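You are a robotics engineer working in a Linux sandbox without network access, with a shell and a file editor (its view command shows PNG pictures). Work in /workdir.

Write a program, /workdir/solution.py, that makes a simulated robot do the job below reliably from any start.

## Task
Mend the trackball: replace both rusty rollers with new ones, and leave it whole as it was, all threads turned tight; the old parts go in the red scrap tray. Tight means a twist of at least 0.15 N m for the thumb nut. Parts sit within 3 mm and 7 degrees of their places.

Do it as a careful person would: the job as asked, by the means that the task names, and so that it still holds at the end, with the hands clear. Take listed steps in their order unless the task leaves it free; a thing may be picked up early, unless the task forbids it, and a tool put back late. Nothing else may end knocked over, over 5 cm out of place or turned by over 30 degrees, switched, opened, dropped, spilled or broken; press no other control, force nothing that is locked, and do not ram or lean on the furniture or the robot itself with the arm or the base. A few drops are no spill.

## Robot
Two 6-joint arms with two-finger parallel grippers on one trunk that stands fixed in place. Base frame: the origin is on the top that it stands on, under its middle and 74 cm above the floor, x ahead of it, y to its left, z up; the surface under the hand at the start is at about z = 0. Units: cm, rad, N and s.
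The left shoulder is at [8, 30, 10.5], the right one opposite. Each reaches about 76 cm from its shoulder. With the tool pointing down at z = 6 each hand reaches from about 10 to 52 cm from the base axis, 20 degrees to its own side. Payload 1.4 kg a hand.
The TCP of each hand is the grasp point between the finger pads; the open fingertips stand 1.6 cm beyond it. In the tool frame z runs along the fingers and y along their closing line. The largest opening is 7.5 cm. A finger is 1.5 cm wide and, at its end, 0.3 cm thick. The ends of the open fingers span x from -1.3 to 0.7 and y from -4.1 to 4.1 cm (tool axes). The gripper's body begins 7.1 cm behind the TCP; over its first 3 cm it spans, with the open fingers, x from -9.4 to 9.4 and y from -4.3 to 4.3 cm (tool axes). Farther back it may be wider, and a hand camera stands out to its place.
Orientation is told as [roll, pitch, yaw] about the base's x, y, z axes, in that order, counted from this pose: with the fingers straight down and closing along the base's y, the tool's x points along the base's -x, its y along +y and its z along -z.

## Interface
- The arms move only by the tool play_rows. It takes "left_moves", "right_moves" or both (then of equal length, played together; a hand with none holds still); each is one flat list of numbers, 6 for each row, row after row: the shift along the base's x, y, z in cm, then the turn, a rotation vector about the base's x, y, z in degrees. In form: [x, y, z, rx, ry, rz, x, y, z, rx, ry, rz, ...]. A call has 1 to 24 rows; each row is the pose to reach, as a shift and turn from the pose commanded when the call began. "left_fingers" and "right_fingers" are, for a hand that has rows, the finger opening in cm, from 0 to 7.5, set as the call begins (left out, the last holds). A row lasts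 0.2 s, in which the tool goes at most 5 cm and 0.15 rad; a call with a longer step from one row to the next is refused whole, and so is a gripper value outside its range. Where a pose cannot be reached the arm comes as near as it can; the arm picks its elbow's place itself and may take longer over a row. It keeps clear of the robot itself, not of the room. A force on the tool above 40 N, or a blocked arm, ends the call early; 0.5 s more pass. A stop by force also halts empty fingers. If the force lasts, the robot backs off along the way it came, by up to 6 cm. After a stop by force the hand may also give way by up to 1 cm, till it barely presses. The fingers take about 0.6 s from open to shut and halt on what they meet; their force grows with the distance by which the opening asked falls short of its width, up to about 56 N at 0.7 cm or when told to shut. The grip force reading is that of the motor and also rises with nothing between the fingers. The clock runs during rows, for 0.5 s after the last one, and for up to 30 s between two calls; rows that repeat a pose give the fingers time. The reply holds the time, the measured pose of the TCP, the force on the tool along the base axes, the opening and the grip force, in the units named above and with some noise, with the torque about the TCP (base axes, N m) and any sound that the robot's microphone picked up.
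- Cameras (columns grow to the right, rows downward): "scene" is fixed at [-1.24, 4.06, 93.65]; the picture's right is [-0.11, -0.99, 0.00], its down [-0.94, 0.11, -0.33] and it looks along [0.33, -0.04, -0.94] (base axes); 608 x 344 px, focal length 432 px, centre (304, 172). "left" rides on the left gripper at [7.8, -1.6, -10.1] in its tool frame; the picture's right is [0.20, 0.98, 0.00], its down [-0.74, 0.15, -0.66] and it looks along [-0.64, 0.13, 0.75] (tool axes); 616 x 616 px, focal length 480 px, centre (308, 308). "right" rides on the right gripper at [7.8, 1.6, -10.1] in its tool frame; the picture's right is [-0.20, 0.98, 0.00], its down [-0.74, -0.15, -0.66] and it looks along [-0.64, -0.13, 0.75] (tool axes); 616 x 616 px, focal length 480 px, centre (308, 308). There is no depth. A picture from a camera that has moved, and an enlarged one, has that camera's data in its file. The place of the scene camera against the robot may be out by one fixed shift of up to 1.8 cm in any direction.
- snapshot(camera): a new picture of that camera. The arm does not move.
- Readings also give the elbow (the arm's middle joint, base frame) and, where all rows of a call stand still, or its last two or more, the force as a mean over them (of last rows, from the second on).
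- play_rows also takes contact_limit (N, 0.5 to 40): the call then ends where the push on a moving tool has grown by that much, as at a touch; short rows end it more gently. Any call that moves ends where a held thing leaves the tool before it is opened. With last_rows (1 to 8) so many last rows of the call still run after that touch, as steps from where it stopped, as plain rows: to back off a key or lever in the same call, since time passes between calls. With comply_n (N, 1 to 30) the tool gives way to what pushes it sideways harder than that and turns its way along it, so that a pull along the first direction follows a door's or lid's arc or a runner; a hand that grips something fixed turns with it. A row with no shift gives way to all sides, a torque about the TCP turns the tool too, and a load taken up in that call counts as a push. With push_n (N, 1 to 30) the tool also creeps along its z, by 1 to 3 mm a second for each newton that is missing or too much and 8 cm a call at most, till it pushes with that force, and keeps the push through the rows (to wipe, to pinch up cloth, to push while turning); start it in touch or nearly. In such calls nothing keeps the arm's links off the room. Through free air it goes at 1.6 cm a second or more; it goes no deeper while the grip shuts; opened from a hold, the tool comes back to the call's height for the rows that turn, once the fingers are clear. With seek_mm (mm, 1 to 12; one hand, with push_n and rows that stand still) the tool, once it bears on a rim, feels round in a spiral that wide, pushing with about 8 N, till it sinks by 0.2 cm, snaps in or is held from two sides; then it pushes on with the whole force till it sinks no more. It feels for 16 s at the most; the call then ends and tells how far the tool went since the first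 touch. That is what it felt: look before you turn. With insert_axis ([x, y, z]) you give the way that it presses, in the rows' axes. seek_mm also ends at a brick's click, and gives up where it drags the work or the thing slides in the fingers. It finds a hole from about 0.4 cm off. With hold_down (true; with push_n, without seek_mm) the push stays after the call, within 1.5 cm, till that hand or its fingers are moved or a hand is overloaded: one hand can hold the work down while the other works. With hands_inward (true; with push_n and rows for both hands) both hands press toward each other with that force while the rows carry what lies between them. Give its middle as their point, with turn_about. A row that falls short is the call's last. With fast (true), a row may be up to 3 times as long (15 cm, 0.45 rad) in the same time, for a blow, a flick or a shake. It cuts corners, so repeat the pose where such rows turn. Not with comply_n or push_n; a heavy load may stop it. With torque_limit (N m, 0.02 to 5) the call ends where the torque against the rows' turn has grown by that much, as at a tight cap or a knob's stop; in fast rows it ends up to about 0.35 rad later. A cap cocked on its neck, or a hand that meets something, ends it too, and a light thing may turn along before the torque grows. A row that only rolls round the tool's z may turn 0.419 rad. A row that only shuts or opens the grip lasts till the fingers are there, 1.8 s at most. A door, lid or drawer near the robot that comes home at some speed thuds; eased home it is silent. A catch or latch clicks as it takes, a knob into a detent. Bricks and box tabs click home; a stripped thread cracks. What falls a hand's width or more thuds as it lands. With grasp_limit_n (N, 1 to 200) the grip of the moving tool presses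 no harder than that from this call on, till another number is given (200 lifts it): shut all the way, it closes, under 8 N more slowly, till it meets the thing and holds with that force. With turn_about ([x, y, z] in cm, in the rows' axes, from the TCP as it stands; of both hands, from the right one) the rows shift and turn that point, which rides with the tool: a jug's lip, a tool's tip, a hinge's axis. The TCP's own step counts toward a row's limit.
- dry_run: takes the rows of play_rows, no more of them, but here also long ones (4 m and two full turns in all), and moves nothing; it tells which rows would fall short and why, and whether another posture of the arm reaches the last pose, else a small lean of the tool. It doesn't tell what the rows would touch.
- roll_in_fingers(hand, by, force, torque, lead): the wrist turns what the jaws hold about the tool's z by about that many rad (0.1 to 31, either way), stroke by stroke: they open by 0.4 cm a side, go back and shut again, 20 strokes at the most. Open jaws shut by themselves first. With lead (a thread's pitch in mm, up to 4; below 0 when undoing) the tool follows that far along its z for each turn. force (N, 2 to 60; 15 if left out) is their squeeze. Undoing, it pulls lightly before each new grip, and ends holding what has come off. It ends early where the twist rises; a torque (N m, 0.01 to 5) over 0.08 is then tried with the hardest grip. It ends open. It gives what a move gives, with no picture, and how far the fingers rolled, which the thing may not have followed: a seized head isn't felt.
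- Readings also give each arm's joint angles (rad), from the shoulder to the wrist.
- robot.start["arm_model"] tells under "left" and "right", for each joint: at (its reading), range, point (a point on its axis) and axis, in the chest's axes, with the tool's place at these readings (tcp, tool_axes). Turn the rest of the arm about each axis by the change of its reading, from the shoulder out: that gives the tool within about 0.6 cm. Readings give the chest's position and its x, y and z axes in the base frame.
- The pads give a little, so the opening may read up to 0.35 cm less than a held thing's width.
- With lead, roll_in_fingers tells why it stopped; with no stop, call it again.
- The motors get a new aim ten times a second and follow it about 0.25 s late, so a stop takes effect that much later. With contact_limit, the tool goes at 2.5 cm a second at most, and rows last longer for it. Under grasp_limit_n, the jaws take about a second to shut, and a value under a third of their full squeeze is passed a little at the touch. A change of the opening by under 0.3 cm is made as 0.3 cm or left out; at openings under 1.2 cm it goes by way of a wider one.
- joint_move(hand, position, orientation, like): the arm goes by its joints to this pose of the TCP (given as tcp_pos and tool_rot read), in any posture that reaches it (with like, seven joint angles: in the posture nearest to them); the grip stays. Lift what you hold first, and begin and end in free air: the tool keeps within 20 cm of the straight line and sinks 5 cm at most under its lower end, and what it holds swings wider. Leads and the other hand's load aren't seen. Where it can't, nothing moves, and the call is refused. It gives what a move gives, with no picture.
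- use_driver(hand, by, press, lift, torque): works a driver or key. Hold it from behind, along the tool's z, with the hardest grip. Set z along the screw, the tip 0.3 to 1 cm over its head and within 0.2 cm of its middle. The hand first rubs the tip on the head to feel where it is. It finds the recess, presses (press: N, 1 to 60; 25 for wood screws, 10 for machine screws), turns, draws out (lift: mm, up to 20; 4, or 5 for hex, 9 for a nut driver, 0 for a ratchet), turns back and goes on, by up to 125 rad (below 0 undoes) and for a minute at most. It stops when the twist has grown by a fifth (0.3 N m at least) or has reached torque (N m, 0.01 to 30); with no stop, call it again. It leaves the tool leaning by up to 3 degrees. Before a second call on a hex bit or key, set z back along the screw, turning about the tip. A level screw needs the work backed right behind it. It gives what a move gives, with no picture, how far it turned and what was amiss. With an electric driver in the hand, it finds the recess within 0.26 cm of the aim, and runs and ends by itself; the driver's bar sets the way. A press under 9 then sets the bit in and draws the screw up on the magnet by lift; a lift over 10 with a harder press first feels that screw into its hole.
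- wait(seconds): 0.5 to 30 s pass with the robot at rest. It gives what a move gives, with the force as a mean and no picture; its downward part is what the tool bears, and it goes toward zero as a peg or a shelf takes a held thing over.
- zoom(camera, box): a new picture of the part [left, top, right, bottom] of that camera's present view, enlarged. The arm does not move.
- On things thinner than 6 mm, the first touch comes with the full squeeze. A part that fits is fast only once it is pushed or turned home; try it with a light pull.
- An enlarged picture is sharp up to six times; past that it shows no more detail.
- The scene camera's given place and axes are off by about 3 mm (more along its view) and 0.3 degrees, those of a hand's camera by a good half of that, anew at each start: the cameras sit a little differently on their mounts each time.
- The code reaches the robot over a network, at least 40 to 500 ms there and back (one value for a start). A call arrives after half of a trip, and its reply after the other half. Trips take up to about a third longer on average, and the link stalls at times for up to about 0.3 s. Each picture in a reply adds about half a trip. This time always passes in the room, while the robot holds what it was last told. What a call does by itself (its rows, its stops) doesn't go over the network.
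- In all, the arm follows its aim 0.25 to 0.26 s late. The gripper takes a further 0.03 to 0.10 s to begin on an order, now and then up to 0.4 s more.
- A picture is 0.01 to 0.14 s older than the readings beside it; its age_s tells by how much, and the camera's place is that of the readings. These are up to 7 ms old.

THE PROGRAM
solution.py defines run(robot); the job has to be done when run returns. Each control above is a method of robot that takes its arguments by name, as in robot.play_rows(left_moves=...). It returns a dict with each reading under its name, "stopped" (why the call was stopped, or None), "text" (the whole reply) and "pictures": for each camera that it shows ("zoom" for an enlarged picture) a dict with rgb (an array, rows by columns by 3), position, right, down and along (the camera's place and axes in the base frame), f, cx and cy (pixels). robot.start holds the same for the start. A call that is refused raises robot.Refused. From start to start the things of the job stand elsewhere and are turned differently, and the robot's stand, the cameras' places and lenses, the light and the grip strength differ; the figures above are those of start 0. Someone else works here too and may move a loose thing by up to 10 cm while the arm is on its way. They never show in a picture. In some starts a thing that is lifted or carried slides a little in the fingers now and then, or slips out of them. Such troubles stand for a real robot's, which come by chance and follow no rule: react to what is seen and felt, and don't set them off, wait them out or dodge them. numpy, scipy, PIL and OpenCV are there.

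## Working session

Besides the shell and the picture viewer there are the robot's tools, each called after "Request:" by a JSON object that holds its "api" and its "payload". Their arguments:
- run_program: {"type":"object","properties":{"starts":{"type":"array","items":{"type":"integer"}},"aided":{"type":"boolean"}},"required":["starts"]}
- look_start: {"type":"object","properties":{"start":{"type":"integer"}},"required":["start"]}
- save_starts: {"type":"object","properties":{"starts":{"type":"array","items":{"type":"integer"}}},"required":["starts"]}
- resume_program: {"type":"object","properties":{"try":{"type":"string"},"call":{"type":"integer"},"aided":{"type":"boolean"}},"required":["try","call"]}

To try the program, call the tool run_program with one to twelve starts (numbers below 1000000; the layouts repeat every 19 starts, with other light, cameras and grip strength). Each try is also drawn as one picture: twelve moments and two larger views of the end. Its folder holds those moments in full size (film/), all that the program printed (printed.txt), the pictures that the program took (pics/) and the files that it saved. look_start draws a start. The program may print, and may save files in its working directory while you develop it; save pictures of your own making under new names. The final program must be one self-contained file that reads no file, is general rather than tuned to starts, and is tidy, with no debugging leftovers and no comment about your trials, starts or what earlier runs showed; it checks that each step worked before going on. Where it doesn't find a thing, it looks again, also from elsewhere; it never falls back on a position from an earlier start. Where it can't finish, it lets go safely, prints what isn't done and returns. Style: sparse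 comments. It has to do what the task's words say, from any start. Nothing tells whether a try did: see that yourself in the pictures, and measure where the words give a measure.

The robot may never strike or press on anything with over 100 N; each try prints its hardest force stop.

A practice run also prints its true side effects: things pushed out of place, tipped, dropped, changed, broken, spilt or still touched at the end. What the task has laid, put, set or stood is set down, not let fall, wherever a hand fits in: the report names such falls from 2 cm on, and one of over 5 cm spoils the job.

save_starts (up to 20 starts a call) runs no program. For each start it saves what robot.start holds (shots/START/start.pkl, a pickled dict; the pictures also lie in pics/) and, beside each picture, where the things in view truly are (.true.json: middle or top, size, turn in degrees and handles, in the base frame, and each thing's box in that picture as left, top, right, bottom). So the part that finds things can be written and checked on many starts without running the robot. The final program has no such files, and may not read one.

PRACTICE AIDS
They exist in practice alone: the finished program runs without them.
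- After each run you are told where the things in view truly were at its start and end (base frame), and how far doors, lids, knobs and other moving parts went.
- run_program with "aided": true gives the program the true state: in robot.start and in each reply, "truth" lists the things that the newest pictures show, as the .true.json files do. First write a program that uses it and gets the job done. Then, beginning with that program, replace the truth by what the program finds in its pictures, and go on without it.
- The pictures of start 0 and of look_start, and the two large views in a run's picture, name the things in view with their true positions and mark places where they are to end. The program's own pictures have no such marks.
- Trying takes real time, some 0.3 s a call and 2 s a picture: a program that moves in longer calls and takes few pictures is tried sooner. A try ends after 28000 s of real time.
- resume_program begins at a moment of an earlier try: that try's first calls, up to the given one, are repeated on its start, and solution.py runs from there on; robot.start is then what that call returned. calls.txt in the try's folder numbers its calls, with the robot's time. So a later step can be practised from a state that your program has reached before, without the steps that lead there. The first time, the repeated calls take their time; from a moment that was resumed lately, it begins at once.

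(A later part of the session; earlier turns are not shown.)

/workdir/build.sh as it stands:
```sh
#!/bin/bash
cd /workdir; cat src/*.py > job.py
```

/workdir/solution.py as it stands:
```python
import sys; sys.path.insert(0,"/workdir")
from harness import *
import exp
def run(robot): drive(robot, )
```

```bash
cd /workdir; sed -n 1380,1893p job.py
```

```text
        twist = np.abs(wrap(facing(tools.transpose(1, 2, 0)) - heading(out.T)))
        lean = np.arccos(np.clip(-tools[:, 2, 2], -1, 1))
        costs = np.array([o[0] for o in options]) + 2 * lean + 0.1 * twist ** 2
        within = (twist < 2.1) & (lean < 0.75) & (norm(out, axis=1) < 58)
        keep = np.flatnonzero(within & self.apart(arm, tools[:, :3, 3]))
        keep = keep[np.argsort(costs[keep])[:300]]
        if not len(keep):
            return None
        points = hand_points(part.across(held), part.across(held) + SPARE)
        room = self.room(arm, thing, np.array([apply(M, points) for M in tools[keep]]))
        wanted = np.interp(points[:, 2], (-7, 0, TIP), (1.6, 0.6, 0.25))
        costs[keep] += 3 * np.maximum(1 - room / wanted, 0).max(1) ** 2
        sight = np.linspace(apply(held, part.key), arm.lens[:3, 3], 14)[2:10]
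        clear = self.room(arm, thing, np.array([apply(M, sight) for M in tools[keep]])).min(1)
        costs[keep] += 3 * np.maximum(1 - clear / 0.6, 0) ** 2
        keep = keep[room.min(1) > -0.1]
        margin = 0.02 if thing is self.load else 0.05
        for k in keep[np.argsort(costs[keep])]:
            if all(arm.solve(raised(tools[k], h), margin) is not None for h in (min(part.rise, 4.5), 0)):
                return costs[k], options[k][1], options[k][2]

    def ways(self, holds):
        return [(cost, arm, held) for arm in self.arms for cost, held in holds]

    def plan(self, thing, places, ways=None):
        """How to take a thing so that it can be put at one of the places: (cost, arm, held, spin), or None."""
        best = None
        for cost, arm, held in ways or self.ways(TIPPING_HOLDS if thing.fallen else thing.part.holds):
            failed = [hold is held for hand, hold in thing.tried if hand is arm]
            if len(failed) > 2:
                continue
            cost += 0.3 * (arm is not self.arm) + 0.5 * sum(failed)
            take = (not best or cost < best[0]) and self.stance(arm, thing, held, [(cost, thing.pose)])
            give = take and (not best or take[0] < best[0]) and self.stance(arm, thing, held, places)
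            if give and (not best or take[0] + give[0] < best[0]):
                best = take[0] + give[0], arm, held, take[2]
        return best

    def vacant(self, thing, places, margin, most=16):
        """The best of the (cost, pose) places at which a thing has room."""
        skin, poses = thing.part.shape.skin, np.array([pose for _, pose in places])
        group = Group([item for item in self.shapes(thing) if item[0] is not BOARD] + [LEAFLET])
        P = skin @ poses[:, :3, :3].transpose(0, 2, 1) + poses[:, None, :3, 3]
        room = group.distance(P.reshape(-1, 3)).reshape(len(poses), -1).min(1)
        costs = np.array([cost for cost, _ in places]) + 2 * np.maximum(1 - room / margin, 0) ** 2
        for k, pose in enumerate(poses):
            under = thing.part.shape.bounds.distance(apply(inv(pose), CELLS)) < 1.2
            costs[k] += 0.3 * np.sum(self.clutter[under] ** 3)
        return [(costs[k], poses[k]) for k in np.argsort(costs) if room[k] > 0.3][:most]

    def spots(self, thing):
        """Free places on the board at which to leave a thing."""
        part = thing.part
        if part is COVER:
            places = [(0.04 * abs(x + 2) + 0.03 * abs(y), part.lying(x, y))
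                      for x, y in grid(range(-8, 9), np.r_[-30:-14, 15:31]) if (x + y) % 2 == 0]
            return self.vacant(thing, places, 1.5)
        points = [p for p in grid(range(-12, 12, 2), range(-30, 31, 2)) if np.abs(p).max() > 10]
        if part is NUT:
            places = [(0.03 * norm(p - thing.pose[:2, 3]), part.lying(*p)) for p in points]
            if thing.fallen:
                return self.tipped(self.vacant(thing, places, 7, 4))
            return [(cost + 4 * drop, raised(pose, drop))
                    for cost, pose in self.vacant(thing, places, 3.5, 6) for drop in (0, 0.25, 0.5)]
        right = self.arms[1]
        places = [(0.03 * norm(p - (-10, -6)), part.lying(*p, right.outward(p))) for p in points if p[1] < 8]
        return [(cost + 0.2 * abs(twist), pose @ inv(part.rest) @ flat(0, 0, 0, twist) @ part.rest)
                for cost, pose in self.vacant(thing, places, 4.5, 6) for twist in (0, -0.8, 0.8, -1.55, 1.55)]

    @staticmethod
    def tipped(places):
        """Ways to stand a fallen nut at places: from 40 degrees it drops upright, from 100 onto its rim."""
        out = []
        for extra, tilt in ((0, 0), (0.6, 40), (3, 90), (3.5, 100), (9, 180)):
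            pose = spun(Y, tilt) @ flat(0, 0, -0.76)
            pose = raised(pose, -apply(pose, NUT.shape.skin)[:, 2].min())
            out += [(cost + extra, place @ spun(Z, yaw) @ pose) for cost, place in places for yaw in range(0, 360, 20)]
        return out

    def tray_spots(self, thing):
        places = []
        for x, y in grid(np.arange(-4.5, 4.6, 1.5), (-1.5, 0, 1.5)):
            p = apply(self.tray.pose, (x, y, TRAY_FLOOR + 0.1))
            p[2] = max(p[2], ground(p) + TRAY_FLOOR + 0.1)
            overhang = ground(p + np.sign(p) * (1.5, 1.5, 0)) < p[2] - 1
            for yaw in np.arange(4) * np.pi / 2 + heading(self.tray.pose[:3, 0]):
                centred = RUSTY.lying(p[0], p[1], yaw, p[2]) @ frame(0.7 * X)
                places.append((3 * overhang + 0.3 * abs(abs(x) - 3) / 3, centred))
        self.clutter[self.tray.part.shape.bounds.distance(apply(inv(self.tray.pose), CELLS)) < 1] = 0
        return self.vacant(thing, places, 1.6, 30)

    def take(self, thing, places, ways=None):
        """Picks a thing up so that it can be put at one of the places."""
        part = thing.part
        for _ in range(3):
            self.find(thing)
            plan, before = self.plan(thing, places, ways), thing.pose
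            if not plan:
                thing.tried.clear()
                self.inspect(thing)
                raise Mishap(f"no hand can get at a {part.name}")
            _, arm, held, spin = plan
            self.use(arm)
            grasp, width = spin @ inv(held), part.across(held)
            thing.tried.append((arm, held))
            self.travel(arm.above(thing.pose @ grasp, 4.5), width + SPARE)
            self.locate(thing, thing.seated and not thing.at(BALL_REST))
            if thing.near(before, 0.7):
                break
            thing.tried.pop()
        for height in (2.0, 0.5):
            before = thing.pose
            self.descend(thing.pose @ grasp, height, 0.08)
            self.locate(thing)
            if not thing.near(before, 1.25):
                raise Mishap(f"a {part.name} has moved")
        self.descend(thing.pose @ grasp, 0, 0.05)
        if all(abs(arm.grip(0, part.force) - width) > 0.4 for _ in range(2)):
            raise Mishap(f"the fingers missed a {part.name}")
        self.lift(thing, thing.pose @ spin)
        thing.tried.clear()

    def lift(self, thing, pose):
        arm = self.arm
        self.load, self.held, thing.seated = thing, inv(arm.tool) @ pose, False
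        top = raised(arm.tool, thing.part.rise)
        arm.slide(raised(arm.tool, 1.0), 0.4)
        arm.slide(top, 1.0)
        self.check_load()

    def descend(self, goal, height, within):
        goal = raised(goal, height)
        if not self.arm.slide(goal, 0.7) or norm(self.arm.settle(goal, within)[:3]) > 0.6:
            raise Mishap("the hand was stopped on its way down")

    def line_up(self, pose, stops):
        """Brings the load over a pose, then down by stages."""
        self.travel(self.arm.above(pose @ inv(self.held), self.load.part.rise))
        self.check_load()
        for height in stops:
            self.descend(pose @ inv(self.held), height, 0.04)
            self.check_load()

    def let_go(self, pose):
        arm, thing = self.arm, self.load
        thing.pose, self.load = pose, None
        arm.grip(arm.width + SPARE)
        arm.slide(raised(arm.tool, 2.5), 0.8)
        self.locate(thing)

    def landing(self, places, drops=(0, 0.3, 0.6)):
        """The stance in which to let go of the load: a little above its place if the fingertips stand out below it."""
        for drop in drops:
            choice = self.stance(self.arm, self.load, self.held, [(cost, raised(pose, drop)) for cost, pose in places])
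            if choice:
                return choice

    def put(self, places, stops=()):
        choice = self.landing(places, [0]) if stops else self.landing(places)
        if not choice:
            raise Mishap(f"a {self.load.part.name} can't be put down as it is held")
        _, place, spin = choice
        self.line_up(place @ spin, stops)
        self.arm.slide(raised(place @ spin @ inv(self.held), -0.05), 0.5)
        self.let_go(place)

    def hold(self, thing, places, ways=None):
        """Sees to it that a thing is in the hand in a way that suits one of the places."""
        if self.load is thing and not self.stance(self.arm, thing, self.held, places):
            self.put(self.spots(thing))
        if self.load is not thing:
            self.take(thing, places, ways)

    def set_aside(self, thing):
        if self.load is not thing:
            self.take(thing, self.spots(thing))
        self.put(self.spots(thing))

    def seat(self, thing, seat, ways=None):
        if not thing.at(seat):
            self.hold(thing, [(0, seat)], ways)
            self.put([(0, seat)], thing.part.stops)
        if not thing.at(seat):
            self.inspect(thing)
        if not thing.at(seat):
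            raise Mishap(f"a {thing.part.name} does not sit right")

    def in_tray(self, roller):
        """Whether a roller lies within the tray's walls, with neither end propped on them."""
        if roller.lost or roller is self.load:
            return False
        ends = apply(inv(self.tray.pose) @ roller.pose, [-3 * X, 1.7 * X])
        propped = (ends[:, 2] > 2.3) & np.any(np.abs(ends[:, :2]) > (6.6, 4.15), 1)
        return np.all(np.abs(ends.mean(0)) < (7, 4.6, 3)) and not propped.any()

    def scrap(self, roller):
        self.find(self.tray, roller)
        if not self.in_tray(roller):
            self.hold(roller, self.tray_spots(roller))
            self.inspect(self.tray)
            self.put(self.tray_spots(roller))
        if not self.in_tray(roller):
            raise Mishap("a rusty roller is not in the tray")

    def fit_roller(self):
        """Seats one new roller, held with its disc toward the camera; one that lies the wrong way is turned first."""
        ways = self.ways(SEATING_HOLDS)
        seats = [seat for seat in SEATS if not any(roller.at(seat) for roller in self.new)]
        if self.load:
            self.set_aside(self.load)
        for _ in range(3):
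            rollers = [roller for roller in self.new if not roller.seated]
            if rollers and all(roller.lost for roller in rollers):
                self.find(rollers[0])
            rollers = [roller for roller in rollers if not roller.lost and not roller.seated]
            if not rollers:
                return
            choices = [(self.plan(roller, [(0, seat)], ways), roller, seat) for seat in seats for roller in rollers]
            choices = [(plan[0] + (seat is SEATS[1]), roller, seat) for plan, roller, seat in choices if plan]
            if choices:
                return self.seat(*min(choices, key=lambda choice: choice[0])[1:], ways)
            self.set_aside(rollers[0])
        raise Mishap("a new roller can't be brought to its bearings")

    def fit_ball(self):
        """Puts the ball back. If it has gone astray, the rollers are seen to first."""
        self.find(self.ball)
        if not self.ball.seated and self.ball is not self.load:
            self.seat(self.ball, BALL_REST)
            for roller in self.new:
                self.inspect(roller)
        for _ in range(sum(not roller.seated for roller in self.new)):
            self.fit_roller()
        self.seat(self.ball, BALL_SEAT)

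    # ------------------------------------------------------------ the nuts

    @staticmethod
    def span(arm, held, stud, margin):
        """The least and the greatest yaw through which an arm can turn a nut so held, off its joints' stops."""
        out, top, ends = arm.outward(stud[:3, 3]), (*stud[:2, 3], LID_Z + 1), []
        for side in (-1, 1):
            twist = 0.0
            while twist < 2 and arm.solve(flat(*top, out + side * twist) @ inv(held), margin) is not None:
                twist += 0.1
            ends.append(out + side * (twist - 0.1))
        return ends

    def stroke(self, held, stud):
        for margin in (0.04, 0.025, 0.01):
            low, high = self.span(self.arm, held, stud, margin)
            if high - low > 0.9:
                return low, high
        raise Mishap("a nut can't be turned as it is held")

    def strokes(self, stud, holds):
        """The ways to hold a nut on a stud; those that turn it farthest cost least."""
        ways = [(cost, np.ptp(self.span(arm, held, stud, 0.05)), arm, held) for cost, arm, held in self.ways(holds)]
        if max(way[1] for way in ways) <= 1:
            raise Mishap("no hand can turn a nut")
        return [(4 + cost - span, arm, held) for cost, span, arm, held in ways if span > 1]

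    def reach_nut(self, nut, holds):
        """Sets the open fingers round a nut on its stud. Gives the hold and the ends of the stroke."""
        for _ in range(2):
            _, arm, held = min(self.strokes(nut.pose, holds), key=lambda way: way[0] + 0.4 * (way[1] is not self.arm))
            self.use(arm)
        yaws = self.stroke(held, nut.pose)
        grasp = flat(0, 0, 0, np.mean(yaws)) @ inv(held)
        self.travel(arm.above(nut.pose @ grasp, 2.5), NUT.opening)
        self.gauge(nut)
        self.descend(nut.pose @ grasp, 1.2, 0.15)
        self.descend(nut.pose @ grasp, 0, 0.2)
        return held, *yaws

    def gauge(self, nut):
        """Measures how far a nut stands above the cover."""
        view = self.look(nut, True)
        fit = match(view, NUT, nut.pose, np.array([0.03, 0.03, 0.2, 0.01, 0.01, 1e-3]), 0.45)
        if fit:
            nut.pose = raised(nut.pose, fit.pose[2, 3] - nut.pose[2, 3])
        else:
            self.locate(nut)
        if not nut.seated:
            raise Mishap("a nut is not on its stud")
        return nut.pose[2, 3] - LID_Z

    def wind_back(self, nut, held, yaw, measure=False):
        """Opens the fingers and takes them back round a nut for the next stroke."""
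        self.wind(nut, held, yaw, 0, 2, opening=NUT.opening, grasp_limit_n=200)
        for arm in self.arms:
            arm.allow(0.015, 0.004, play=True)
        if measure:
            self.gauge(nut)
        else:
            self.look(needed=True)
        self.arm.settle(nut.pose @ flat(0, 0, 0, yaw) @ inv(held), 0.1, 3)
        return nut.pose[2, 3] - LID_Z

    def wind(self, nut, held, end, lead=0.0, pause=0, step=0.42, **options):
        """Turns the hand about a nut's axis to a yaw, rising by the lead. Gives the angle turned."""
        arm = self.arm
        start, path = arm.yaw_at(nut.pose), [arm.q]
        for yaw in np.linspace(start, end, int(abs(end - start) / step) + 2)[1:]:
            pose = raised(nut.pose, (yaw - start) * lead) @ flat(0, 0, 0, yaw)
            path.append(arm.invert(pose @ inv(held), path[-1], arm.true))
        if any(q is None for q in path):
            raise Mishap("a nut can't be turned from here")
        arm.follow(path[:1] * pause + path[1:], learn=False, fast=step > 0.15, **options)
        turned = arm.yaw_at(nut.pose) - start
        nut.pose = raised(nut.pose, turned * lead)
        return turned

    def stud_from_hand(self, nut):
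        view = self.arm.look()
        view.screens = Group(self.loose() + AROUND + [(NUT.shape, raised(nut.pose, h)) for h in (0, 0.5)])
        fit = Fit([view], Group(self.case(nut)), HERE, np.r_[[0.2] * 3, [0.015] * 3]).search()
        return apply(inv(self.arm.tool) @ fit.pose, nut.pose[:3, 3])

    def is_free(self, nut):
        """Pulls lightly on a gripped nut, by stages, and sees whether the case stays behind."""
        arm = self.arm
        start, before = arm.tool, self.stud_from_hand(nut)
        for rise in (0.3, 0.7):
            for _ in range(3):
                if gap(arm.tool, start)[2] < rise:
                    arm.send([arm.aim + arm.line(raised(arm.tool, 0.35))[-1] - arm.q])
            if gap(arm.tool, start)[2] < 0.6 * rise or self.stud_from_hand(nut)[2] - before[2] < 0.6 * rise:
                arm.slide(start, learn=False)
                return False
        return True

    def unscrew(self, nut):
        held, low, high = self.reach_nut(nut, NUT.holds)
        counted = max(nut.pose[2, 3] - LID_Z, 0)
        for _ in range(24):
            height = self.wind_back(nut, held, low, True)
            grasp = inv(self.arm.tool) @ nut.pose @ flat(0, 0, 0, low)
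            opening = 1.6 if counted < 0.07 or height < 0.05 else 2.0
            counted += LEAD * self.wind(nut, held, high, LEAD, 2, opening=opening)
            if max(nut.pose[2, 3] - LID_Z, counted) > THREAD - 0.08 and self.is_free(nut):
                self.arm.grip(0, NUT.force)
                return self.lift(nut, self.arm.tool @ frame(grasp[:3, 3] * (1, 0, 1), held[:3, :3]))
        raise Mishap("a nut does not come off")

    def remove_nut(self, nut):
        self.find(nut)
        if nut.seated:
            self.unscrew(nut)
        if self.load is nut or np.abs(nut.pose[:2, 3]).max() < HALF + 2:
            self.set_aside(nut)

    def start_nut(self, nut, stud):
        """Presses a nut on its stud and turns it till a light pull shows that the thread has caught."""
        top = raised(stud, THREAD)
        self.hold(nut, [(0, top)], self.strokes(stud, NUT.holds))
        arm = self.arm
        for offset in ((0, 0), (0.1, 0), (-0.05, 0.09), (-0.05, -0.09)):
            low, high = self.stroke(self.held, stud)
            start = top @ flat(*offset, 0, high)
            self.line_up(start, NUT.stops)
            self.descend(start @ inv(self.held), 0, 0.04)
            arm.slide(raised(start @ inv(self.held), -0.4), learn=False)
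            nut.pose, nut.seated, self.load = top @ flat(*offset, -0.4), True, None
            self.wind(nut, self.held, low, LEAD, step=0.14)
            nut.pose = raised(top, (low - high) * LEAD)
            arm.slide(nut.pose @ flat(*offset, 0, low) @ inv(self.held), learn=False)
            if not self.is_free(nut):
                arm.grip(NUT.opening)
                return
            self.lift(nut, arm.tool @ self.held)
        raise Mishap("a nut does not catch its thread")

    def twist_home(self, nut, held, end):
        """Turns a gripped nut on in small steps. True once it steadily takes the wanted twist."""
        arm, twists = self.arm, [0.0, 0.0]
        for yaw in np.arange(arm.yaw_at(nut.pose) - 0.08, end, -0.08):
            self.wind(nut, held, yaw)
            twists.append(arm.reply[arm.hand + "_ft_torque"][2])
            if np.median(twists[-3:]) > np.interp(np.sum(np.greater(twists, 0.2)), (3, 13), TIGHT):
                return True
            if len(twists) > 7 and max(twists[-4:]) < 0.14:
                break
        return False

    def tighten(self, nut):
        """Runs a nut down till it takes the wanted twist twice, the second time at once from a fresh grip."""
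        counted, met = nut.pose, False
        held, low, high = self.reach_nut(nut, TIGHTENING_HOLDS)
        arm, nut.pose = self.arm, counted
        for _ in range(24):
            nut.pose = raised(nut.pose, max(LID_Z - nut.pose[2, 3], 0))
            start = min(high, max(arm.yaw_at(nut.pose), low + 1.0)) if met else high
            if self.wind_back(nut, held, start) > 0.04 + (high - low) * LEAD and not met:
                self.wind(nut, held, low, LEAD, 2, opening=2.0)
                continue
            arm.grip(0)
            if not met:
                self.wind(nut, held, low + 0.3, LEAD, step=0.08, torque_limit=0.12)
            met, again = self.twist_home(nut, held, low), met
            arm.grip(0)
            if met and again and start - arm.yaw_at(nut.pose) < 0.5:
                arm.grip(NUT.opening)
                arm.slide(raised(arm.tool, 2.5), 0.8)
                if self.gauge(nut) > 0.25:
                    raise Mishap("a nut jams above the cover")
                return
        raise Mishap("a nut does not run down its thread")

    def fit_nut(self, nut, stud):
        self.find(nut)
        for _ in range(5):
            if nut.fallen:
                self.set_aside(nut)
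        if nut.fallen:
            raise Mishap("a fallen nut can't be stood upright")
        if not nut.seated:
            self.start_nut(nut, next(M for M in [stud] + STUDS if not any(other.at(M) for other in self.nuts)))
        self.tighten(nut)

    # ------------------------------------------------------------ the whole

    def unload(self):
        """Sets the load down without relying on how it sits in the hand."""
        arm, thing = self.arm, self.load
        choice = self.landing(self.spots(thing))
        if choice:
            self.travel(arm.above(choice[1] @ choice[2] @ inv(self.held), thing.part.rise))
        skin = apply(arm.tool @ self.held, thing.part.shape.skin)
        arm.slide(raised(arm.tool, 0.2 - np.min(skin[:, 2] - self.height(skin))), 0.4, contact_limit=12)
        thing.pose, thing.lost, self.load = arm.tool @ self.held, True, None

    def recover(self, keep=True):
        """Lets go of what is not properly held and draws the hand back."""
        arm, thing = self.arm, self.load
        if thing:
            try:
                self.check_load()
            except Mishap:
                keep = False
            if arm.width < 0.6 * thing.part.width:
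                thing.lost, self.load = True, None
        if self.load and not keep:
            self.draw_back()
            self.unload()
        if not self.load and arm.width < 7:
            arm.grip(arm.width + 1.2)
        self.draw_back()

    def draw_back(self):
        arm = self.arm
        arm.follow(blend(arm.q, arm.lifted(arm.q, min(arm.tool[2, 3] + 3, 12)), 0.03))

    def attempt(self, step, *things):
        """Does a step, beginning it again after a mishap. False if it can't be done."""
        for tries in range(8):
            for arm in self.arms:
                arm.allow(0.08, 0.003)
            try:
                if tries and self.arm:
                    self.recover(keep=tries % 3 > 0)
                step(*things)
                return True
            except (Mishap, self.robot.Refused) as mishap:
                print(f"Mishap: {mishap}")
        return False

    def prepare(self):
        for arm in self.arms:
            arm.find_mount(self.robot.start["pictures"][arm.hand])
            arm.follow(blend(arm.q, arm.parked))

    def check_scrap(self, roller):
        if roller is not self.load:
            self.inspect(roller)
        self.scrap(roller)

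    def stand_clear(self):
        if self.arm:
            self.recover(keep=False)
        self.rest()

    def steps(self):
        """The steps, each with what it gets done."""
        yield "making ready", self.prepare
        yield "finding the trackball", self.find_board
        yield "finding the tray and the new rollers", self.hunt, self.tray, *self.new
        for thing in [self.tray] + self.new:
            yield "finding the tray and the new rollers", self.inspect, thing
        for nut in self.nuts[::-1]:
            yield "taking the nuts off", self.remove_nut, nut
        yield "taking the cover off", self.set_aside, self.cover
        yield "taking the ball out", self.seat, self.ball, BALL_REST
        for roller in self.rusty:
            yield "scrapping the rusty rollers", self.scrap, roller
        for _ in SEATS:
            yield "fitting the new rollers", self.fit_roller
        yield "putting the ball back", self.fit_ball
        yield "putting the cover back", self.seat, self.cover, HERE
        for nut, stud in zip(self.nuts, STUDS):
            yield "turning the nuts on tight", self.fit_nut, nut, stud
        for roller in self.rusty:
            yield "checking the scrap tray", self.check_scrap, roller


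def run(robot):
    job = Job(robot)
    steps = list(job.steps())
    while steps and job.attempt(*steps[0][1:]):
        steps.pop(0)
    undone = list(dict.fromkeys(step[0] for step in steps))
    if not job.attempt(job.stand_clear):
        undone.append("moving the hands clear")
    print("Not done: " + "; ".join(undone) if undone else "The trackball is mended.")
```

```bash
cd /workdir; ./build.sh; cp job.py solution.py; python -c "import solution; print(solution.run)"; grep -n "open(\|pickle\|import " solution.py; awk 'length>120' solution.py | wc -l; md5sum solution.py
```

```text
<function run at 0x7f741c3cfa60>
1:import cv2
2:import numpy as np
3:from scipy.spatial.transform import Rotation
0
b045a2ac429f0fa3fe499dd224610042  solution.py
```

Request:
{"api": "run_program", "payload": {"starts": [300,301,302,303,304,305,306,307,308,309,310], "aided": false}}

```text
start 300: the program ran to its end; ended at 1299 s after 866 calls; force stops 1, the hardest at 45 N; side effects: track base was pushed out of place; picture: runs/055_start300/film.png
truly, at the start (base frame, cm): new roller middle [32.9, 18.6, 2.4], turned -33.0 degrees; new roller middle [11.6, 8.2, 1.1], turned -146.0 degrees; ball middle [31.3, 7.6, 4.9], turned -90.0 degrees; trackball cover middle [31.3, 7.6, 5.7], turned -90.0 degrees; thumb nut middle [26.3, 12.6, 6.9], turned -90.0 degrees; thumb nut middle [36.3, 2.6, 6.9], turned -90.0 degrees; red scrap tray top [39.8, -15.4, 1.8], turned 90.0 degrees; scrap tray middle [39.8, -15.4, 2.7], turned -90.0 degrees; trackball base middle [31.3, 7.6, 4.2], turned -90.0 degrees; trackball project board middle [31.3, 7.6, 1.6], turned -90.0 degrees; trackball leaflet middle [56.9, 8.9, 13.3], turned -90.0 degrees; monitor plug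 middle [30.1, 55.3, 0.6], turned -90.0 degrees
truly, at the end (base frame, cm): new roller middle [39.9, 12.7, 4.4], turned -94.0 degrees; ball middle [36.7, 13.7, 5.8], turned -92.0 degrees; trackball cover middle [36.8, 13.8, 6.7], turned -94.0 degrees; thumb nut middle [32.2, 19.2, 7.8], turned 95.0 degrees; thumb nut middle [41.5, 8.5, 7.9], turned 81.0 degrees; rusty roller middle [39.8, -18.7, 2.9], turned -179.0 degrees; rusty roller middle [39.8, -13.1, 2.9], turned -177.0 degrees; red scrap tray top [39.8, -15.4, 1.8], turned 90.0 degrees; monitor plug middle [30.1, 55.3, 0.6], turned -90.0 degrees; scrap tray middle [39.8, -15.4, 2.7], turned -90.0 degrees; trackball base middle [36.6, 13.6, 5.1], turned -94.0 degrees; trackball project board middle [31.3, 7.6, 1.6], turned -90.0 degrees; trackball leaflet middle [56.9, 8.9, 13.3], turned -90.0 degrees
Mishap: a nut is not on its stud
Mishap: a nut can't be turned as it is held
Mishap: a nut can't be turned as it is held
Mishap: a thumb nut is not where it was
Mishap: a thumb nut is not where it was
Mishap: a thumb nut is not where it was
Mishap: a thumb nut is not where it was
Mishap: a thumb nut is not where it was
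Not done: turning the nuts on tight; checking the scrap tray

start 301: the program ran to its end; ended at 991 s after 735 calls; force stops 0; side effects: none; picture: runs/055_start301/film.png
truly, at the start (base frame, cm): new roller middle [19.8, -6.8, 1.8], turned 150.0 degrees; new roller middle [32.2, -28.9, 2.4], turned -41.0 degrees; ball middle [36.3, -2.4, 4.9], turned -90.0 degrees; trackball cover middle [36.3, -2.4, 5.7], turned -90.0 degrees; thumb nut middle [31.3, 2.6, 6.9], turned -90.0 degrees; thumb nut middle [41.3, -7.4, 6.9], turned -90.0 degrees; red scrap tray top [43.9, -24.8, 1.8], turned -77.0 degrees; scrap tray middle [43.9, -24.8, 2.7], turned 103.0 degrees; monitor plug middle [35.1, 45.3, 0.6], turned -90.0 degrees; monitor plug middle [35.1, 49.5, 0.6], turned -90.0 degrees; patch lead middle [25.5, 47.5, 0.3]; phono plug middle [34.8, 52.3, 0.6], turned -90.0 degrees; trackball base middle [36.3, -2.4, 4.2], turned -90.0 degrees; trackball project board middle [36.3, -2.4, 1.6], turned -90.0 degrees; phono plug middle [34.8, 56.5, 0.6], turned -90.0 degrees; trackball leaflet middle [62.2, -2.0, 13.3], turned -90.0 degrees
truly, at the end (base frame, cm): ball middle [36.3, -2.4, 4.9], turned -104.0 degrees; trackball cover middle [36.4, -2.4, 5.7], turned -91.0 degrees; thumb nut middle [31.4, 2.7, 6.9], turned 91.0 degrees; thumb nut middle [41.2, -7.5, 6.9], turned 77.0 degrees; rusty roller middle [43.2, -22.1, 2.9], turned -168.0 degrees; rusty roller middle [44.4, -27.7, 2.9], turned -167.0 degrees; red scrap tray top [43.9, -24.8, 1.8], turned -77.0 degrees; patch lead middle [25.5, 47.5, 0.3]; monitor plug middle [35.1, 45.3, 0.6], turned -90.0 degrees; monitor plug middle [35.1, 49.5, 0.6], turned -90.0 degrees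; phono plug middle [34.8, 52.3, 0.6], turned -90.0 degrees; phono plug middle [34.8, 56.5, 0.6], turned -90.0 degrees; scrap tray middle [43.9, -24.8, 2.7], turned 103.0 degrees; trackball base middle [36.3, -2.4, 4.2], turned -91.0 degrees; trackball project board middle [36.3, -2.4, 1.6], turned -90.0 degrees
The trackball is mended.

start 302: the program ran to its end; ended at 1168 s after 786 calls; force stops 0; side effects: none; picture: runs/055_start302/film.png
truly, at the start (base frame, cm): new roller middle [24.7, 2.1, 2.4], turned 42.0 degrees; new roller middle [40.7, -1.6, 2.4], turned 180.0 degrees; ball middle [36.3, 7.6, 4.9], turned -90.0 degrees; trackball cover middle [36.3, 7.6, 5.7], turned -90.0 degrees; thumb nut middle [31.3, 12.6, 6.9], turned -90.0 degrees; thumb nut middle [41.3, 2.6, 6.9], turned -90.0 degrees; red scrap tray top [44.8, -15.4, 1.8], turned 90.0 degrees; scrap tray middle [44.8, -15.4, 2.7], turned -90.0 degrees; trackball base middle [36.3, 7.6, 4.2], turned -90.0 degrees; trackball project board middle [36.3, 7.6, 1.6], turned -90.0 degrees; monitor plug middle [35.1, 55.3, 0.6], turned -90.0 degrees; trackball leaflet middle [61.3, 7.6, 13.3], turned -90.0 degrees; monitor plug middle [35.1, 59.5, 0.6], turned -90.0 degrees; patch lead middle [25.5, 57.5, 0.3]; phono plug middle [34.8, 62.3, 0.6], turned -90.0 degrees; phono plug middle [34.8, 66.5, 0.6], turned -90.0 degrees
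truly, at the end (base frame, cm): new roller middle [39.6, 7.0, 3.6], turned -89.0 degrees; ball middle [36.3, 7.6, 4.9], turned -81.0 degrees; trackball cover middle [36.4, 7.7, 5.7], turned -90.0 degrees; thumb nut middle [31.2, 12.5, 6.9], turned 81.0 degrees; thumb nut middle [41.3, 2.6, 6.9], turned 31.0 degrees; rusty roller middle [44.7, -18.7, 2.9], turned -179.0 degrees; rusty roller middle [44.8, -12.2, 2.9], turned 178.0 degrees; red scrap tray top [44.8, -15.4, 1.8], turned 90.0 degrees; patch lead middle [25.5, 57.5, 0.3]; monitor plug middle [35.1, 59.5, 0.6], turned -90.0 degrees; phono plug middle [34.8, 62.3, 0.6], turned -90.0 degrees; patch lead middle [25.5, 64.4, 0.3]; scrap tray middle [44.8, -15.4, 2.7], turned -90.0 degrees; phono plug middle [34.8, 66.5, 0.6], turned -90.0 degrees; trackball base middle [36.3, 7.6, 4.2], turned -89.0 degrees; trackball project board middle [36.3, 7.6, 1.6], turned -90.0 degrees
Mishap: a cover is not properly in the hand
Mishap: a cover is not where it was
Mishap: a cover is not where it was
The trackball is mended.

start 303: the program ran to its end; ended at 985 s after 714 calls; force stops 0; side effects: none; picture: runs/055_start303/film.png
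truly, at the start (base frame, cm): new roller middle [17.6, 7.0, 2.2], turned 168.0 degrees; new roller middle [32.4, -3.0, 2.4], turned -4.0 degrees; ball middle [31.3, 7.6, 4.9], turned -90.0 degrees; trackball cover middle [31.3, 7.6, 5.7], turned -90.0 degrees; thumb nut middle [26.3, 12.6, 6.9], turned -90.0 degrees; thumb nut middle [36.3, 2.6, 6.9], turned -90.0 degrees; red scrap tray top [29.8, -21.6, 1.8], turned 179.0 degrees; scrap tray middle [29.8, -21.6, 2.7], turned -1.0 degrees; trackball base middle [31.3, 7.6, 4.2], turned -90.0 degrees; trackball project board middle [31.3, 7.6, 1.6], turned -90.0 degrees; trackball leaflet middle [56.7, 9.8, 13.3], turned -91.0 degrees; monitor plug middle [30.1, 55.3, 0.6], turned -90.0 degrees; monitor plug middle [30.1, 59.5, 0.6], turned -90.0 degrees; patch lead middle [20.5, 57.5, 0.3]; phono plug middle [29.8, 62.3, 0.6], turned -90.0 degrees; phono plug middle [29.8, 66.5, 0.6], turned -90.0 degrees
truly, at the end (base frame, cm): new roller middle [34.7, 7.0, 3.6], turned -90.0 degrees; new roller middle [30.6, 10.9, 3.6], turned -179.0 degrees; ball middle [31.3, 7.6, 4.9], turned -86.0 degrees; trackball cover middle [31.4, 7.7, 5.7], turned -90.0 degrees; thumb nut middle [26.3, 12.6, 6.9], turned 71.0 degrees; thumb nut middle [36.3, 2.6, 6.9], turned -97.0 degrees; rusty roller middle [32.9, -23.5, 2.9], turned -179.0 degrees; rusty roller middle [26.8, -20.0, 2.9], turned 177.0 degrees; red scrap tray top [29.8, -21.6, 1.8], turned 179.0 degrees; scrap tray middle [29.8, -21.6, 2.7], turned -1.0 degrees; patch lead middle [20.5, 57.5, 0.3]; monitor plug middle [30.1, 59.5, 0.6], turned -90.0 degrees; phono plug middle [29.8, 62.3, 0.6], turned -90.0 degrees; patch lead middle [20.5, 64.4, 0.3];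 phono plug middle [29.8, 66.5, 0.6], turned -90.0 degrees; trackball base middle [31.3, 7.6, 4.2], turned -90.0 degrees
The trackball is mended.

start 304: the program ran to its end; ended at 1005 s after 747 calls; force stops 0; side effects: none; picture: runs/055_start304/film.png
truly, at the start (base frame, cm): new roller middle [26.2, 14.1, 2.4], turned 5.0 degrees; new roller middle [34.4, -24.6, 2.4], turned -56.0 degrees; ball middle [36.3, 2.6, 4.9], turned -90.0 degrees; trackball cover middle [36.3, 2.6, 5.7], turned -90.0 degrees; thumb nut middle [31.3, 7.6, 6.9], turned -90.0 degrees; thumb nut middle [41.3, -2.4, 6.9], turned -90.0 degrees; red scrap tray top [22.2, -24.5, 1.8], turned 132.0 degrees; scrap tray middle [22.2, -24.5, 2.7], turned -48.0 degrees; monitor plug middle [35.1, 50.3, 0.6], turned -90.0 degrees; monitor plug middle [35.1, 54.5, 0.6], turned -90.0 degrees; trackball base middle [36.3, 2.6, 4.2], turned -90.0 degrees; trackball project board middle [36.3, 2.6, 1.6], turned -90.0 degrees; patch lead middle [25.5, 52.5, 0.3]; phono plug middle [34.8, 57.3, 0.6], turned -90.0 degrees; trackball leaflet middle [61.3, 2.6, 13.3], turned -90.0 degrees; phono plug middle [34.8, 61.5, 0.6], turned -90.0 degrees
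truly, at the end (base frame, cm): ball middle [36.3, 2.7, 4.9], turned -97.0 degrees; trackball cover middle [36.3, 2.7, 5.7], turned -91.0 degrees; thumb nut middle [31.3, 7.7, 6.9], turned 77.0 degrees; thumb nut middle [41.2, -2.4, 6.9], turned 66.0 degrees; rusty roller middle [24.2, -26.8, 2.9], turned -138.0 degrees; rusty roller middle [22.8, -23.1, 2.9], turned -143.0 degrees; red scrap tray top [22.2, -24.5, 1.8], turned 132.0 degrees; scrap tray middle [22.2, -24.5, 2.7], turned -48.0 degrees; patch lead middle [25.5, 59.4, 0.3]; trackball base middle [36.3, 2.6, 4.2], turned -90.0 degrees; trackball project board middle [36.3, 2.6, 1.6], turned -90.0 degrees
The trackball is mended.

start 305: the program ran to its end; ended at 1090 s after 727 calls; force stops 0; side effects: none; picture: runs/055_start305/film.png
truly, at the start (base frame, cm): new roller middle [21.3, -19.5, 2.5], turned -147.0 degrees; new roller middle [19.0, 0.2, 2.4], turned -11.0 degrees; ball middle [31.3, 7.6, 4.9], turned -90.0 degrees; trackball cover middle [31.3, 7.6, 5.7], turned -90.0 degrees; thumb nut middle [26.3, 12.6, 6.9], turned -90.0 degrees; thumb nut middle [36.3, 2.6, 6.9], turned -90.0 degrees; red scrap tray top [39.8, -15.4, 1.8], turned 90.0 degrees; scrap tray middle [39.8, -15.4, 2.7], turned -90.0 degrees; trackball base middle [31.3, 7.6, 4.2], turned -90.0 degrees; trackball project board middle [31.3, 7.6, 1.6], turned -90.0 degrees; trackball leaflet middle [57.1, 9.7, 13.3], turned -90.0 degrees; patch lead middle [20.5, 57.5, 0.3]; phono plug middle [29.8, 66.5, 0.6], turned -90.0 degrees; patch lead middle [20.5, 64.4, 0.3]
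truly, at the end (base frame, cm): new roller middle [34.6, 6.9, 3.6], turned -90.0 degrees; new roller middle [30.6, 11.0, 3.6], turned 180.0 degrees; ball middle [31.3, 7.7, 4.9], turned -91.0 degrees; trackball cover middle [31.3, 7.7, 5.7], turned -90.0 degrees; thumb nut middle [26.3, 12.7, 6.9], turned 64.0 degrees; thumb nut middle [36.2, 2.6, 6.9], turned 62.0 degrees; rusty roller middle [39.8, -18.5, 2.9], turned -180.0 degrees; rusty roller middle [40.0, -12.7, 2.8], turned 180.0 degrees; red scrap tray top [39.8, -15.4, 1.8], turned 90.0 degrees; patch lead middle [20.5, 57.5, 0.3]; scrap tray middle [39.8, -15.4, 2.7], turned -90.0 degrees; trackball base middle [31.2, 7.7, 4.2], turned -90.0 degrees; trackball project board middle [31.3, 7.6, 1.6], turned -90.0 degrees; trackball leaflet middle [57.1, 9.7, 13.3], turned -90.0 degrees
Mishap: the arm was stopped on its way
The trackball is mended.

start 306: the program ran to its end; ended at 1100 s after 710 calls; force stops 0; side effects: none; picture: runs/055_start306/film.png
truly, at the start (base frame, cm): new roller middle [41.2, 2.3, 2.4], turned 99.0 degrees; new roller middle [9.3, -5.4, 1.1], turned -143.0 degrees; ball middle [31.3, 7.6, 4.9], turned -90.0 degrees; trackball cover middle [31.3, 7.6, 5.7], turned -90.0 degrees; thumb nut middle [26.3, 12.6, 6.9], turned -90.0 degrees; thumb nut middle [36.3, 2.6, 6.9], turned -90.0 degrees; red scrap tray top [39.8, -15.4, 1.8], turned 90.0 degrees; scrap tray middle [39.8, -15.4, 2.7], turned -90.0 degrees; trackball base middle [31.3, 7.6, 4.2], turned -90.0 degrees; trackball project board middle [31.3, 7.6, 1.6], turned -90.0 degrees; trackball leaflet middle [56.8, 6.5, 13.3], turned -91.0 degrees
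truly, at the end (base frame, cm): new roller middle [30.6, 11.0, 3.6], turned -180.0 degrees; new roller middle [34.6, 6.9, 3.6], turned -90.0 degrees; ball middle [31.3, 7.6, 4.9], turned -92.0 degrees; trackball cover middle [31.3, 7.7, 5.7], turned -90.0 degrees; thumb nut middle [26.3, 12.6, 6.9], turned 54.0 degrees; thumb nut middle [36.3, 2.6, 6.9], turned 83.0 degrees; rusty roller middle [39.7, -18.6, 2.9], turned -180.0 degrees; rusty roller middle [39.9, -12.8, 2.9], turned -179.0 degrees; red scrap tray top [39.8, -15.4, 1.8], turned 90.0 degrees; scrap tray middle [39.8, -15.4, 2.7], turned -90.0 degrees; trackball base middle [31.3, 7.6, 4.2], turned -90.0 degrees; trackball project board middle [31.3, 7.6, 1.6], turned -90.0 degrees
The trackball is mended.

start 307: the program ran to its end; ended at 1831 s after 755 calls; force stops 1, the hardest at 40 N; side effects: track base was pushed out of place; picture: runs/055_start307/film.png
truly, at the start (base frame, cm): new roller middle [23.8, 1.6, 2.4], turned 78.0 degrees; new roller middle [25.5, -26.7, 2.4], turned -58.0 degrees; ball middle [36.3, 2.6, 4.9], turned -90.0 degrees; trackball cover middle [36.3, 2.6, 5.7], turned -90.0 degrees; thumb nut middle [31.3, 7.6, 6.9], turned -90.0 degrees; thumb nut middle [41.3, -2.4, 6.9], turned -90.0 degrees; red scrap tray top [44.8, -20.4, 1.8], turned 90.0 degrees; scrap tray middle [44.8, -20.4, 2.7], turned -90.0 degrees; monitor plug middle [35.1, 50.3, 0.6], turned -90.0 degrees; monitor plug middle [35.1, 54.5, 0.6], turned -90.0 degrees; trackball base middle [36.3, 2.6, 4.2], turned -90.0 degrees; trackball project board middle [36.3, 2.6, 1.6], turned -90.0 degrees; patch lead middle [25.5, 52.5, 0.3]; phono plug middle [34.8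, 57.3, 0.6], turned -90.0 degrees; trackball leaflet middle [62.4, 3.5, 13.3], turned -91.0 degrees; phono plug middle [34.8, 61.5, 0.6], turned -90.0 degrees
truly, at the end (base frame, cm): new roller middle [23.8, 1.6, 2.4], turned 78.0 degrees; new roller middle [25.4, -26.7, 2.4], turned -58.0 degrees; ball middle [38.4, 26.8, 5.5], turned -87.0 degrees; trackball cover middle [38.8, 27.2, 7.4], turned -92.0 degrees; thumb nut middle [32.6, 14.7, 2.0], turned -173.0 degrees; thumb nut middle [43.7, 22.0, 7.3], turned 87.0 degrees; red scrap tray top [44.8, -20.4, 1.8], turned 90.0 degrees; trackball base middle [38.3, 26.9, 4.8], turned -86.0 degrees; patch lead middle [25.5, 59.4, 0.3]; scrap tray middle [44.8, -20.4, 2.7], turned -90.0 degrees; phono plug middle [34.8, 61.5, 0.6], turned -90.0 degrees; trackball project board middle [36.3, 2.6, 1.6], turned -90.0 degrees
Mishap: a nut is not on its stud
Mishap: a cover is not where it was
Mishap: a cover is not where it was
Mishap: a cover is not where it was
Mishap: a cover is not where it was
Mishap: a cover is not to be found
Mishap: a cover is not to be found
Mishap: a cover is not where it was
Mishap: a cover is not to be found
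Not done: taking the cover off; taking the ball out; scrapping the rusty rollers; fitting the new rollers; putting the ball back; putting the cover back; turning the nuts on tight; checking the scrap tray

start 308: the program ran to its end; ended at 1113 s after 744 calls; force stops 0; side effects: none; picture: runs/055_start308/film.png
truly, at the start (base frame, cm): new roller middle [17.3, -8.7, 2.4], turned -104.0 degrees; new roller middle [29.4, -2.6, 2.4], turned -148.0 degrees; ball middle [31.3, 7.6, 4.9], turned -90.0 degrees; trackball cover middle [31.3, 7.6, 5.7], turned -90.0 degrees; thumb nut middle [26.3, 12.6, 6.9], turned -90.0 degrees; thumb nut middle [36.3, 2.6, 6.9], turned -90.0 degrees; red scrap tray top [38.2, -14.6, 1.8], turned 99.0 degrees; scrap tray middle [38.2, -14.6, 2.7], turned -81.0 degrees; trackball base middle [31.3, 7.6, 4.2], turned -90.0 degrees; trackball project board middle [31.3, 7.6, 1.6], turned -90.0 degrees; trackball leaflet middle [57.0, 8.5, 13.3], turned -90.0 degrees; monitor plug middle [30.1, 55.3, 0.6], turned -90.0 degrees; monitor plug middle [30.1, 59.5, 0.6], turned -90.0 degrees
truly, at the end (base frame, cm): new roller middle [34.6, 6.9, 3.6], turned -90.0 degrees; new roller middle [30.6, 11.0, 3.6], turned 180.0 degrees; ball middle [31.3, 7.6, 4.9], turned -43.0 degrees; trackball cover middle [31.2, 7.6, 5.7], turned -91.0 degrees; thumb nut middle [26.3, 12.6, 6.9], turned 53.0 degrees; thumb nut middle [36.2, 2.6, 6.9], turned 132.0 degrees; rusty roller middle [38.6, -18.0, 2.9], turned -168.0 degrees; rusty roller middle [38.0, -11.5, 2.9], turned -170.0 degrees; red scrap tray top [38.2, -14.6, 1.8], turned 99.0 degrees; monitor plug middle [30.1, 59.5, 0.6], turned -90.0 degrees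; scrap tray middle [38.2, -14.6, 2.7], turned -81.0 degrees; trackball base middle [31.3, 7.6, 4.2], turned -90.0 degrees; trackball project board middle [31.3, 7.6, 1.6], turned -90.0 degrees
The trackball is mended.

start 309: the program ran to its end; ended at 1074 s after 691 calls; force stops 0; side effects: none; picture: runs/055_start309/film.png
truly, at the start (base frame, cm): new roller middle [41.6, -3.9, 2.4], turned 112.0 degrees; new roller middle [34.8, -13.5, 2.5], turned 94.0 degrees; ball middle [31.3, -2.4, 4.9], turned -90.0 degrees; trackball cover middle [31.3, -2.4, 5.7], turned -90.0 degrees; thumb nut middle [26.3, 2.6, 6.9], turned -90.0 degrees; thumb nut middle [36.3, -7.4, 6.9], turned -90.0 degrees; red scrap tray top [39.8, -25.4, 1.8], turned 90.0 degrees; scrap tray middle [39.8, -25.4, 2.7], turned -90.0 degrees; monitor plug middle [30.1, 45.3, 0.6], turned -90.0 degrees; monitor plug middle [30.1, 49.5, 0.6], turned -90.0 degrees; trackball base middle [31.3, -2.4, 4.2], turned -90.0 degrees; trackball project board middle [31.3, -2.4, 1.6], turned -90.0 degrees; trackball leaflet middle [56.3, -2.4, 13.3], turned -90.0 degrees
truly, at the end (base frame, cm): new roller middle [34.6, -3.1, 3.6], turned -91.0 degrees; ball middle [31.3, -2.4, 4.9], turned -93.0 degrees; trackball cover middle [31.3, -2.5, 5.7], turned -91.0 degrees; thumb nut middle [26.4, 2.7, 6.9], turned 71.0 degrees; thumb nut middle [36.2, -7.5, 6.9], turned 69.0 degrees; rusty roller middle [39.9, -28.5, 2.9], turned 180.0 degrees; rusty roller middle [39.7, -22.2, 2.9], turned 179.0 degrees; red scrap tray top [39.8, -25.4, 1.8], turned 90.0 degrees; monitor plug middle [30.1, 45.3, 0.6], turned -90.0 degrees; monitor plug middle [30.1, 49.5, 0.6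], turned -90.0 degrees; scrap tray middle [39.8, -25.4, 2.7], turned -90.0 degrees; trackball base middle [31.3, -2.4, 4.2], turned -91.0 degrees; trackball project board middle [31.3, -2.4, 1.6], turned -90.0 degrees; trackball leaflet middle [56.3, -2.4, 13.3], turned -90.0 degrees
The trackball is mended.

start 310: the program ran to its end; ended at 1080 s after 679 calls; force stops 0; side effects: none; picture: runs/055_start310/film.png
truly, at the start (base frame, cm): new roller middle [18.9, 14.4, 2.4], turned 143.0 degrees; new roller middle [24.6, -14.8, 2.5], turned -76.0 degrees; ball middle [31.3, 7.6, 4.9], turned -90.0 degrees; trackball cover middle [31.3, 7.6, 5.7], turned -90.0 degrees; thumb nut middle [26.3, 12.6, 6.9], turned -90.0 degrees; thumb nut middle [36.3, 2.6, 6.9], turned -90.0 degrees; red scrap tray top [39.8, -15.4, 1.8], turned 90.0 degrees; scrap tray middle [39.8, -15.4, 2.7], turned -90.0 degrees; trackball base middle [31.3, 7.6, 4.2], turned -90.0 degrees; trackball project board middle [31.3, 7.6, 1.6], turned -90.0 degrees; trackball leaflet middle [56.7, 8.5, 13.3], turned -90.0 degrees; monitor plug middle [30.1, 59.5, 0.6], turned -90.0 degrees; patch lead middle [20.5, 57.5, 0.3]; phono plug middle [29.8, 62.3, 0.6], turned -90.0 degrees; phono plug middle [29.8, 66.5, 0.6], turned -90.0 degrees; patch lead middle [20.5, 64.4, 0.3]
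truly, at the end (base frame, cm): new roller middle [30.7, 11.0, 3.6], turned 179.0 degrees; new roller middle [34.7, 6.9, 3.6], turned -91.0 degrees; ball middle [31.4, 7.7, 4.9], turned -42.0 degrees; trackball cover middle [31.4, 7.7, 5.7], turned -91.0 degrees; thumb nut middle [26.4, 12.7, 6.9], turned 60.0 degrees; thumb nut middle [36.3, 2.6, 6.9], turned 66.0 degrees; rusty roller middle [39.6, -18.3, 2.9], turned 178.0 degrees; rusty roller middle [39.8, -12.4, 2.9], turned 178.0 degrees; red scrap tray top [39.8, -15.4, 1.8], turned 90.0 degrees; monitor plug middle [30.1, 55.3, 0.6], turned -90.0 degrees; scrap tray middle [39.8, -15.4, 2.7], turned -90.0 degrees; trackball base middle [31.3, 7.6, 4.2], turned -91.0 degrees; trackball project board middle [31.3, 7.6, 1.6], turned -90.0 degrees; trackball leaflet middle [56.7, 8.5, 13.3], turned -90.0 degrees
The trackball is mended.
```

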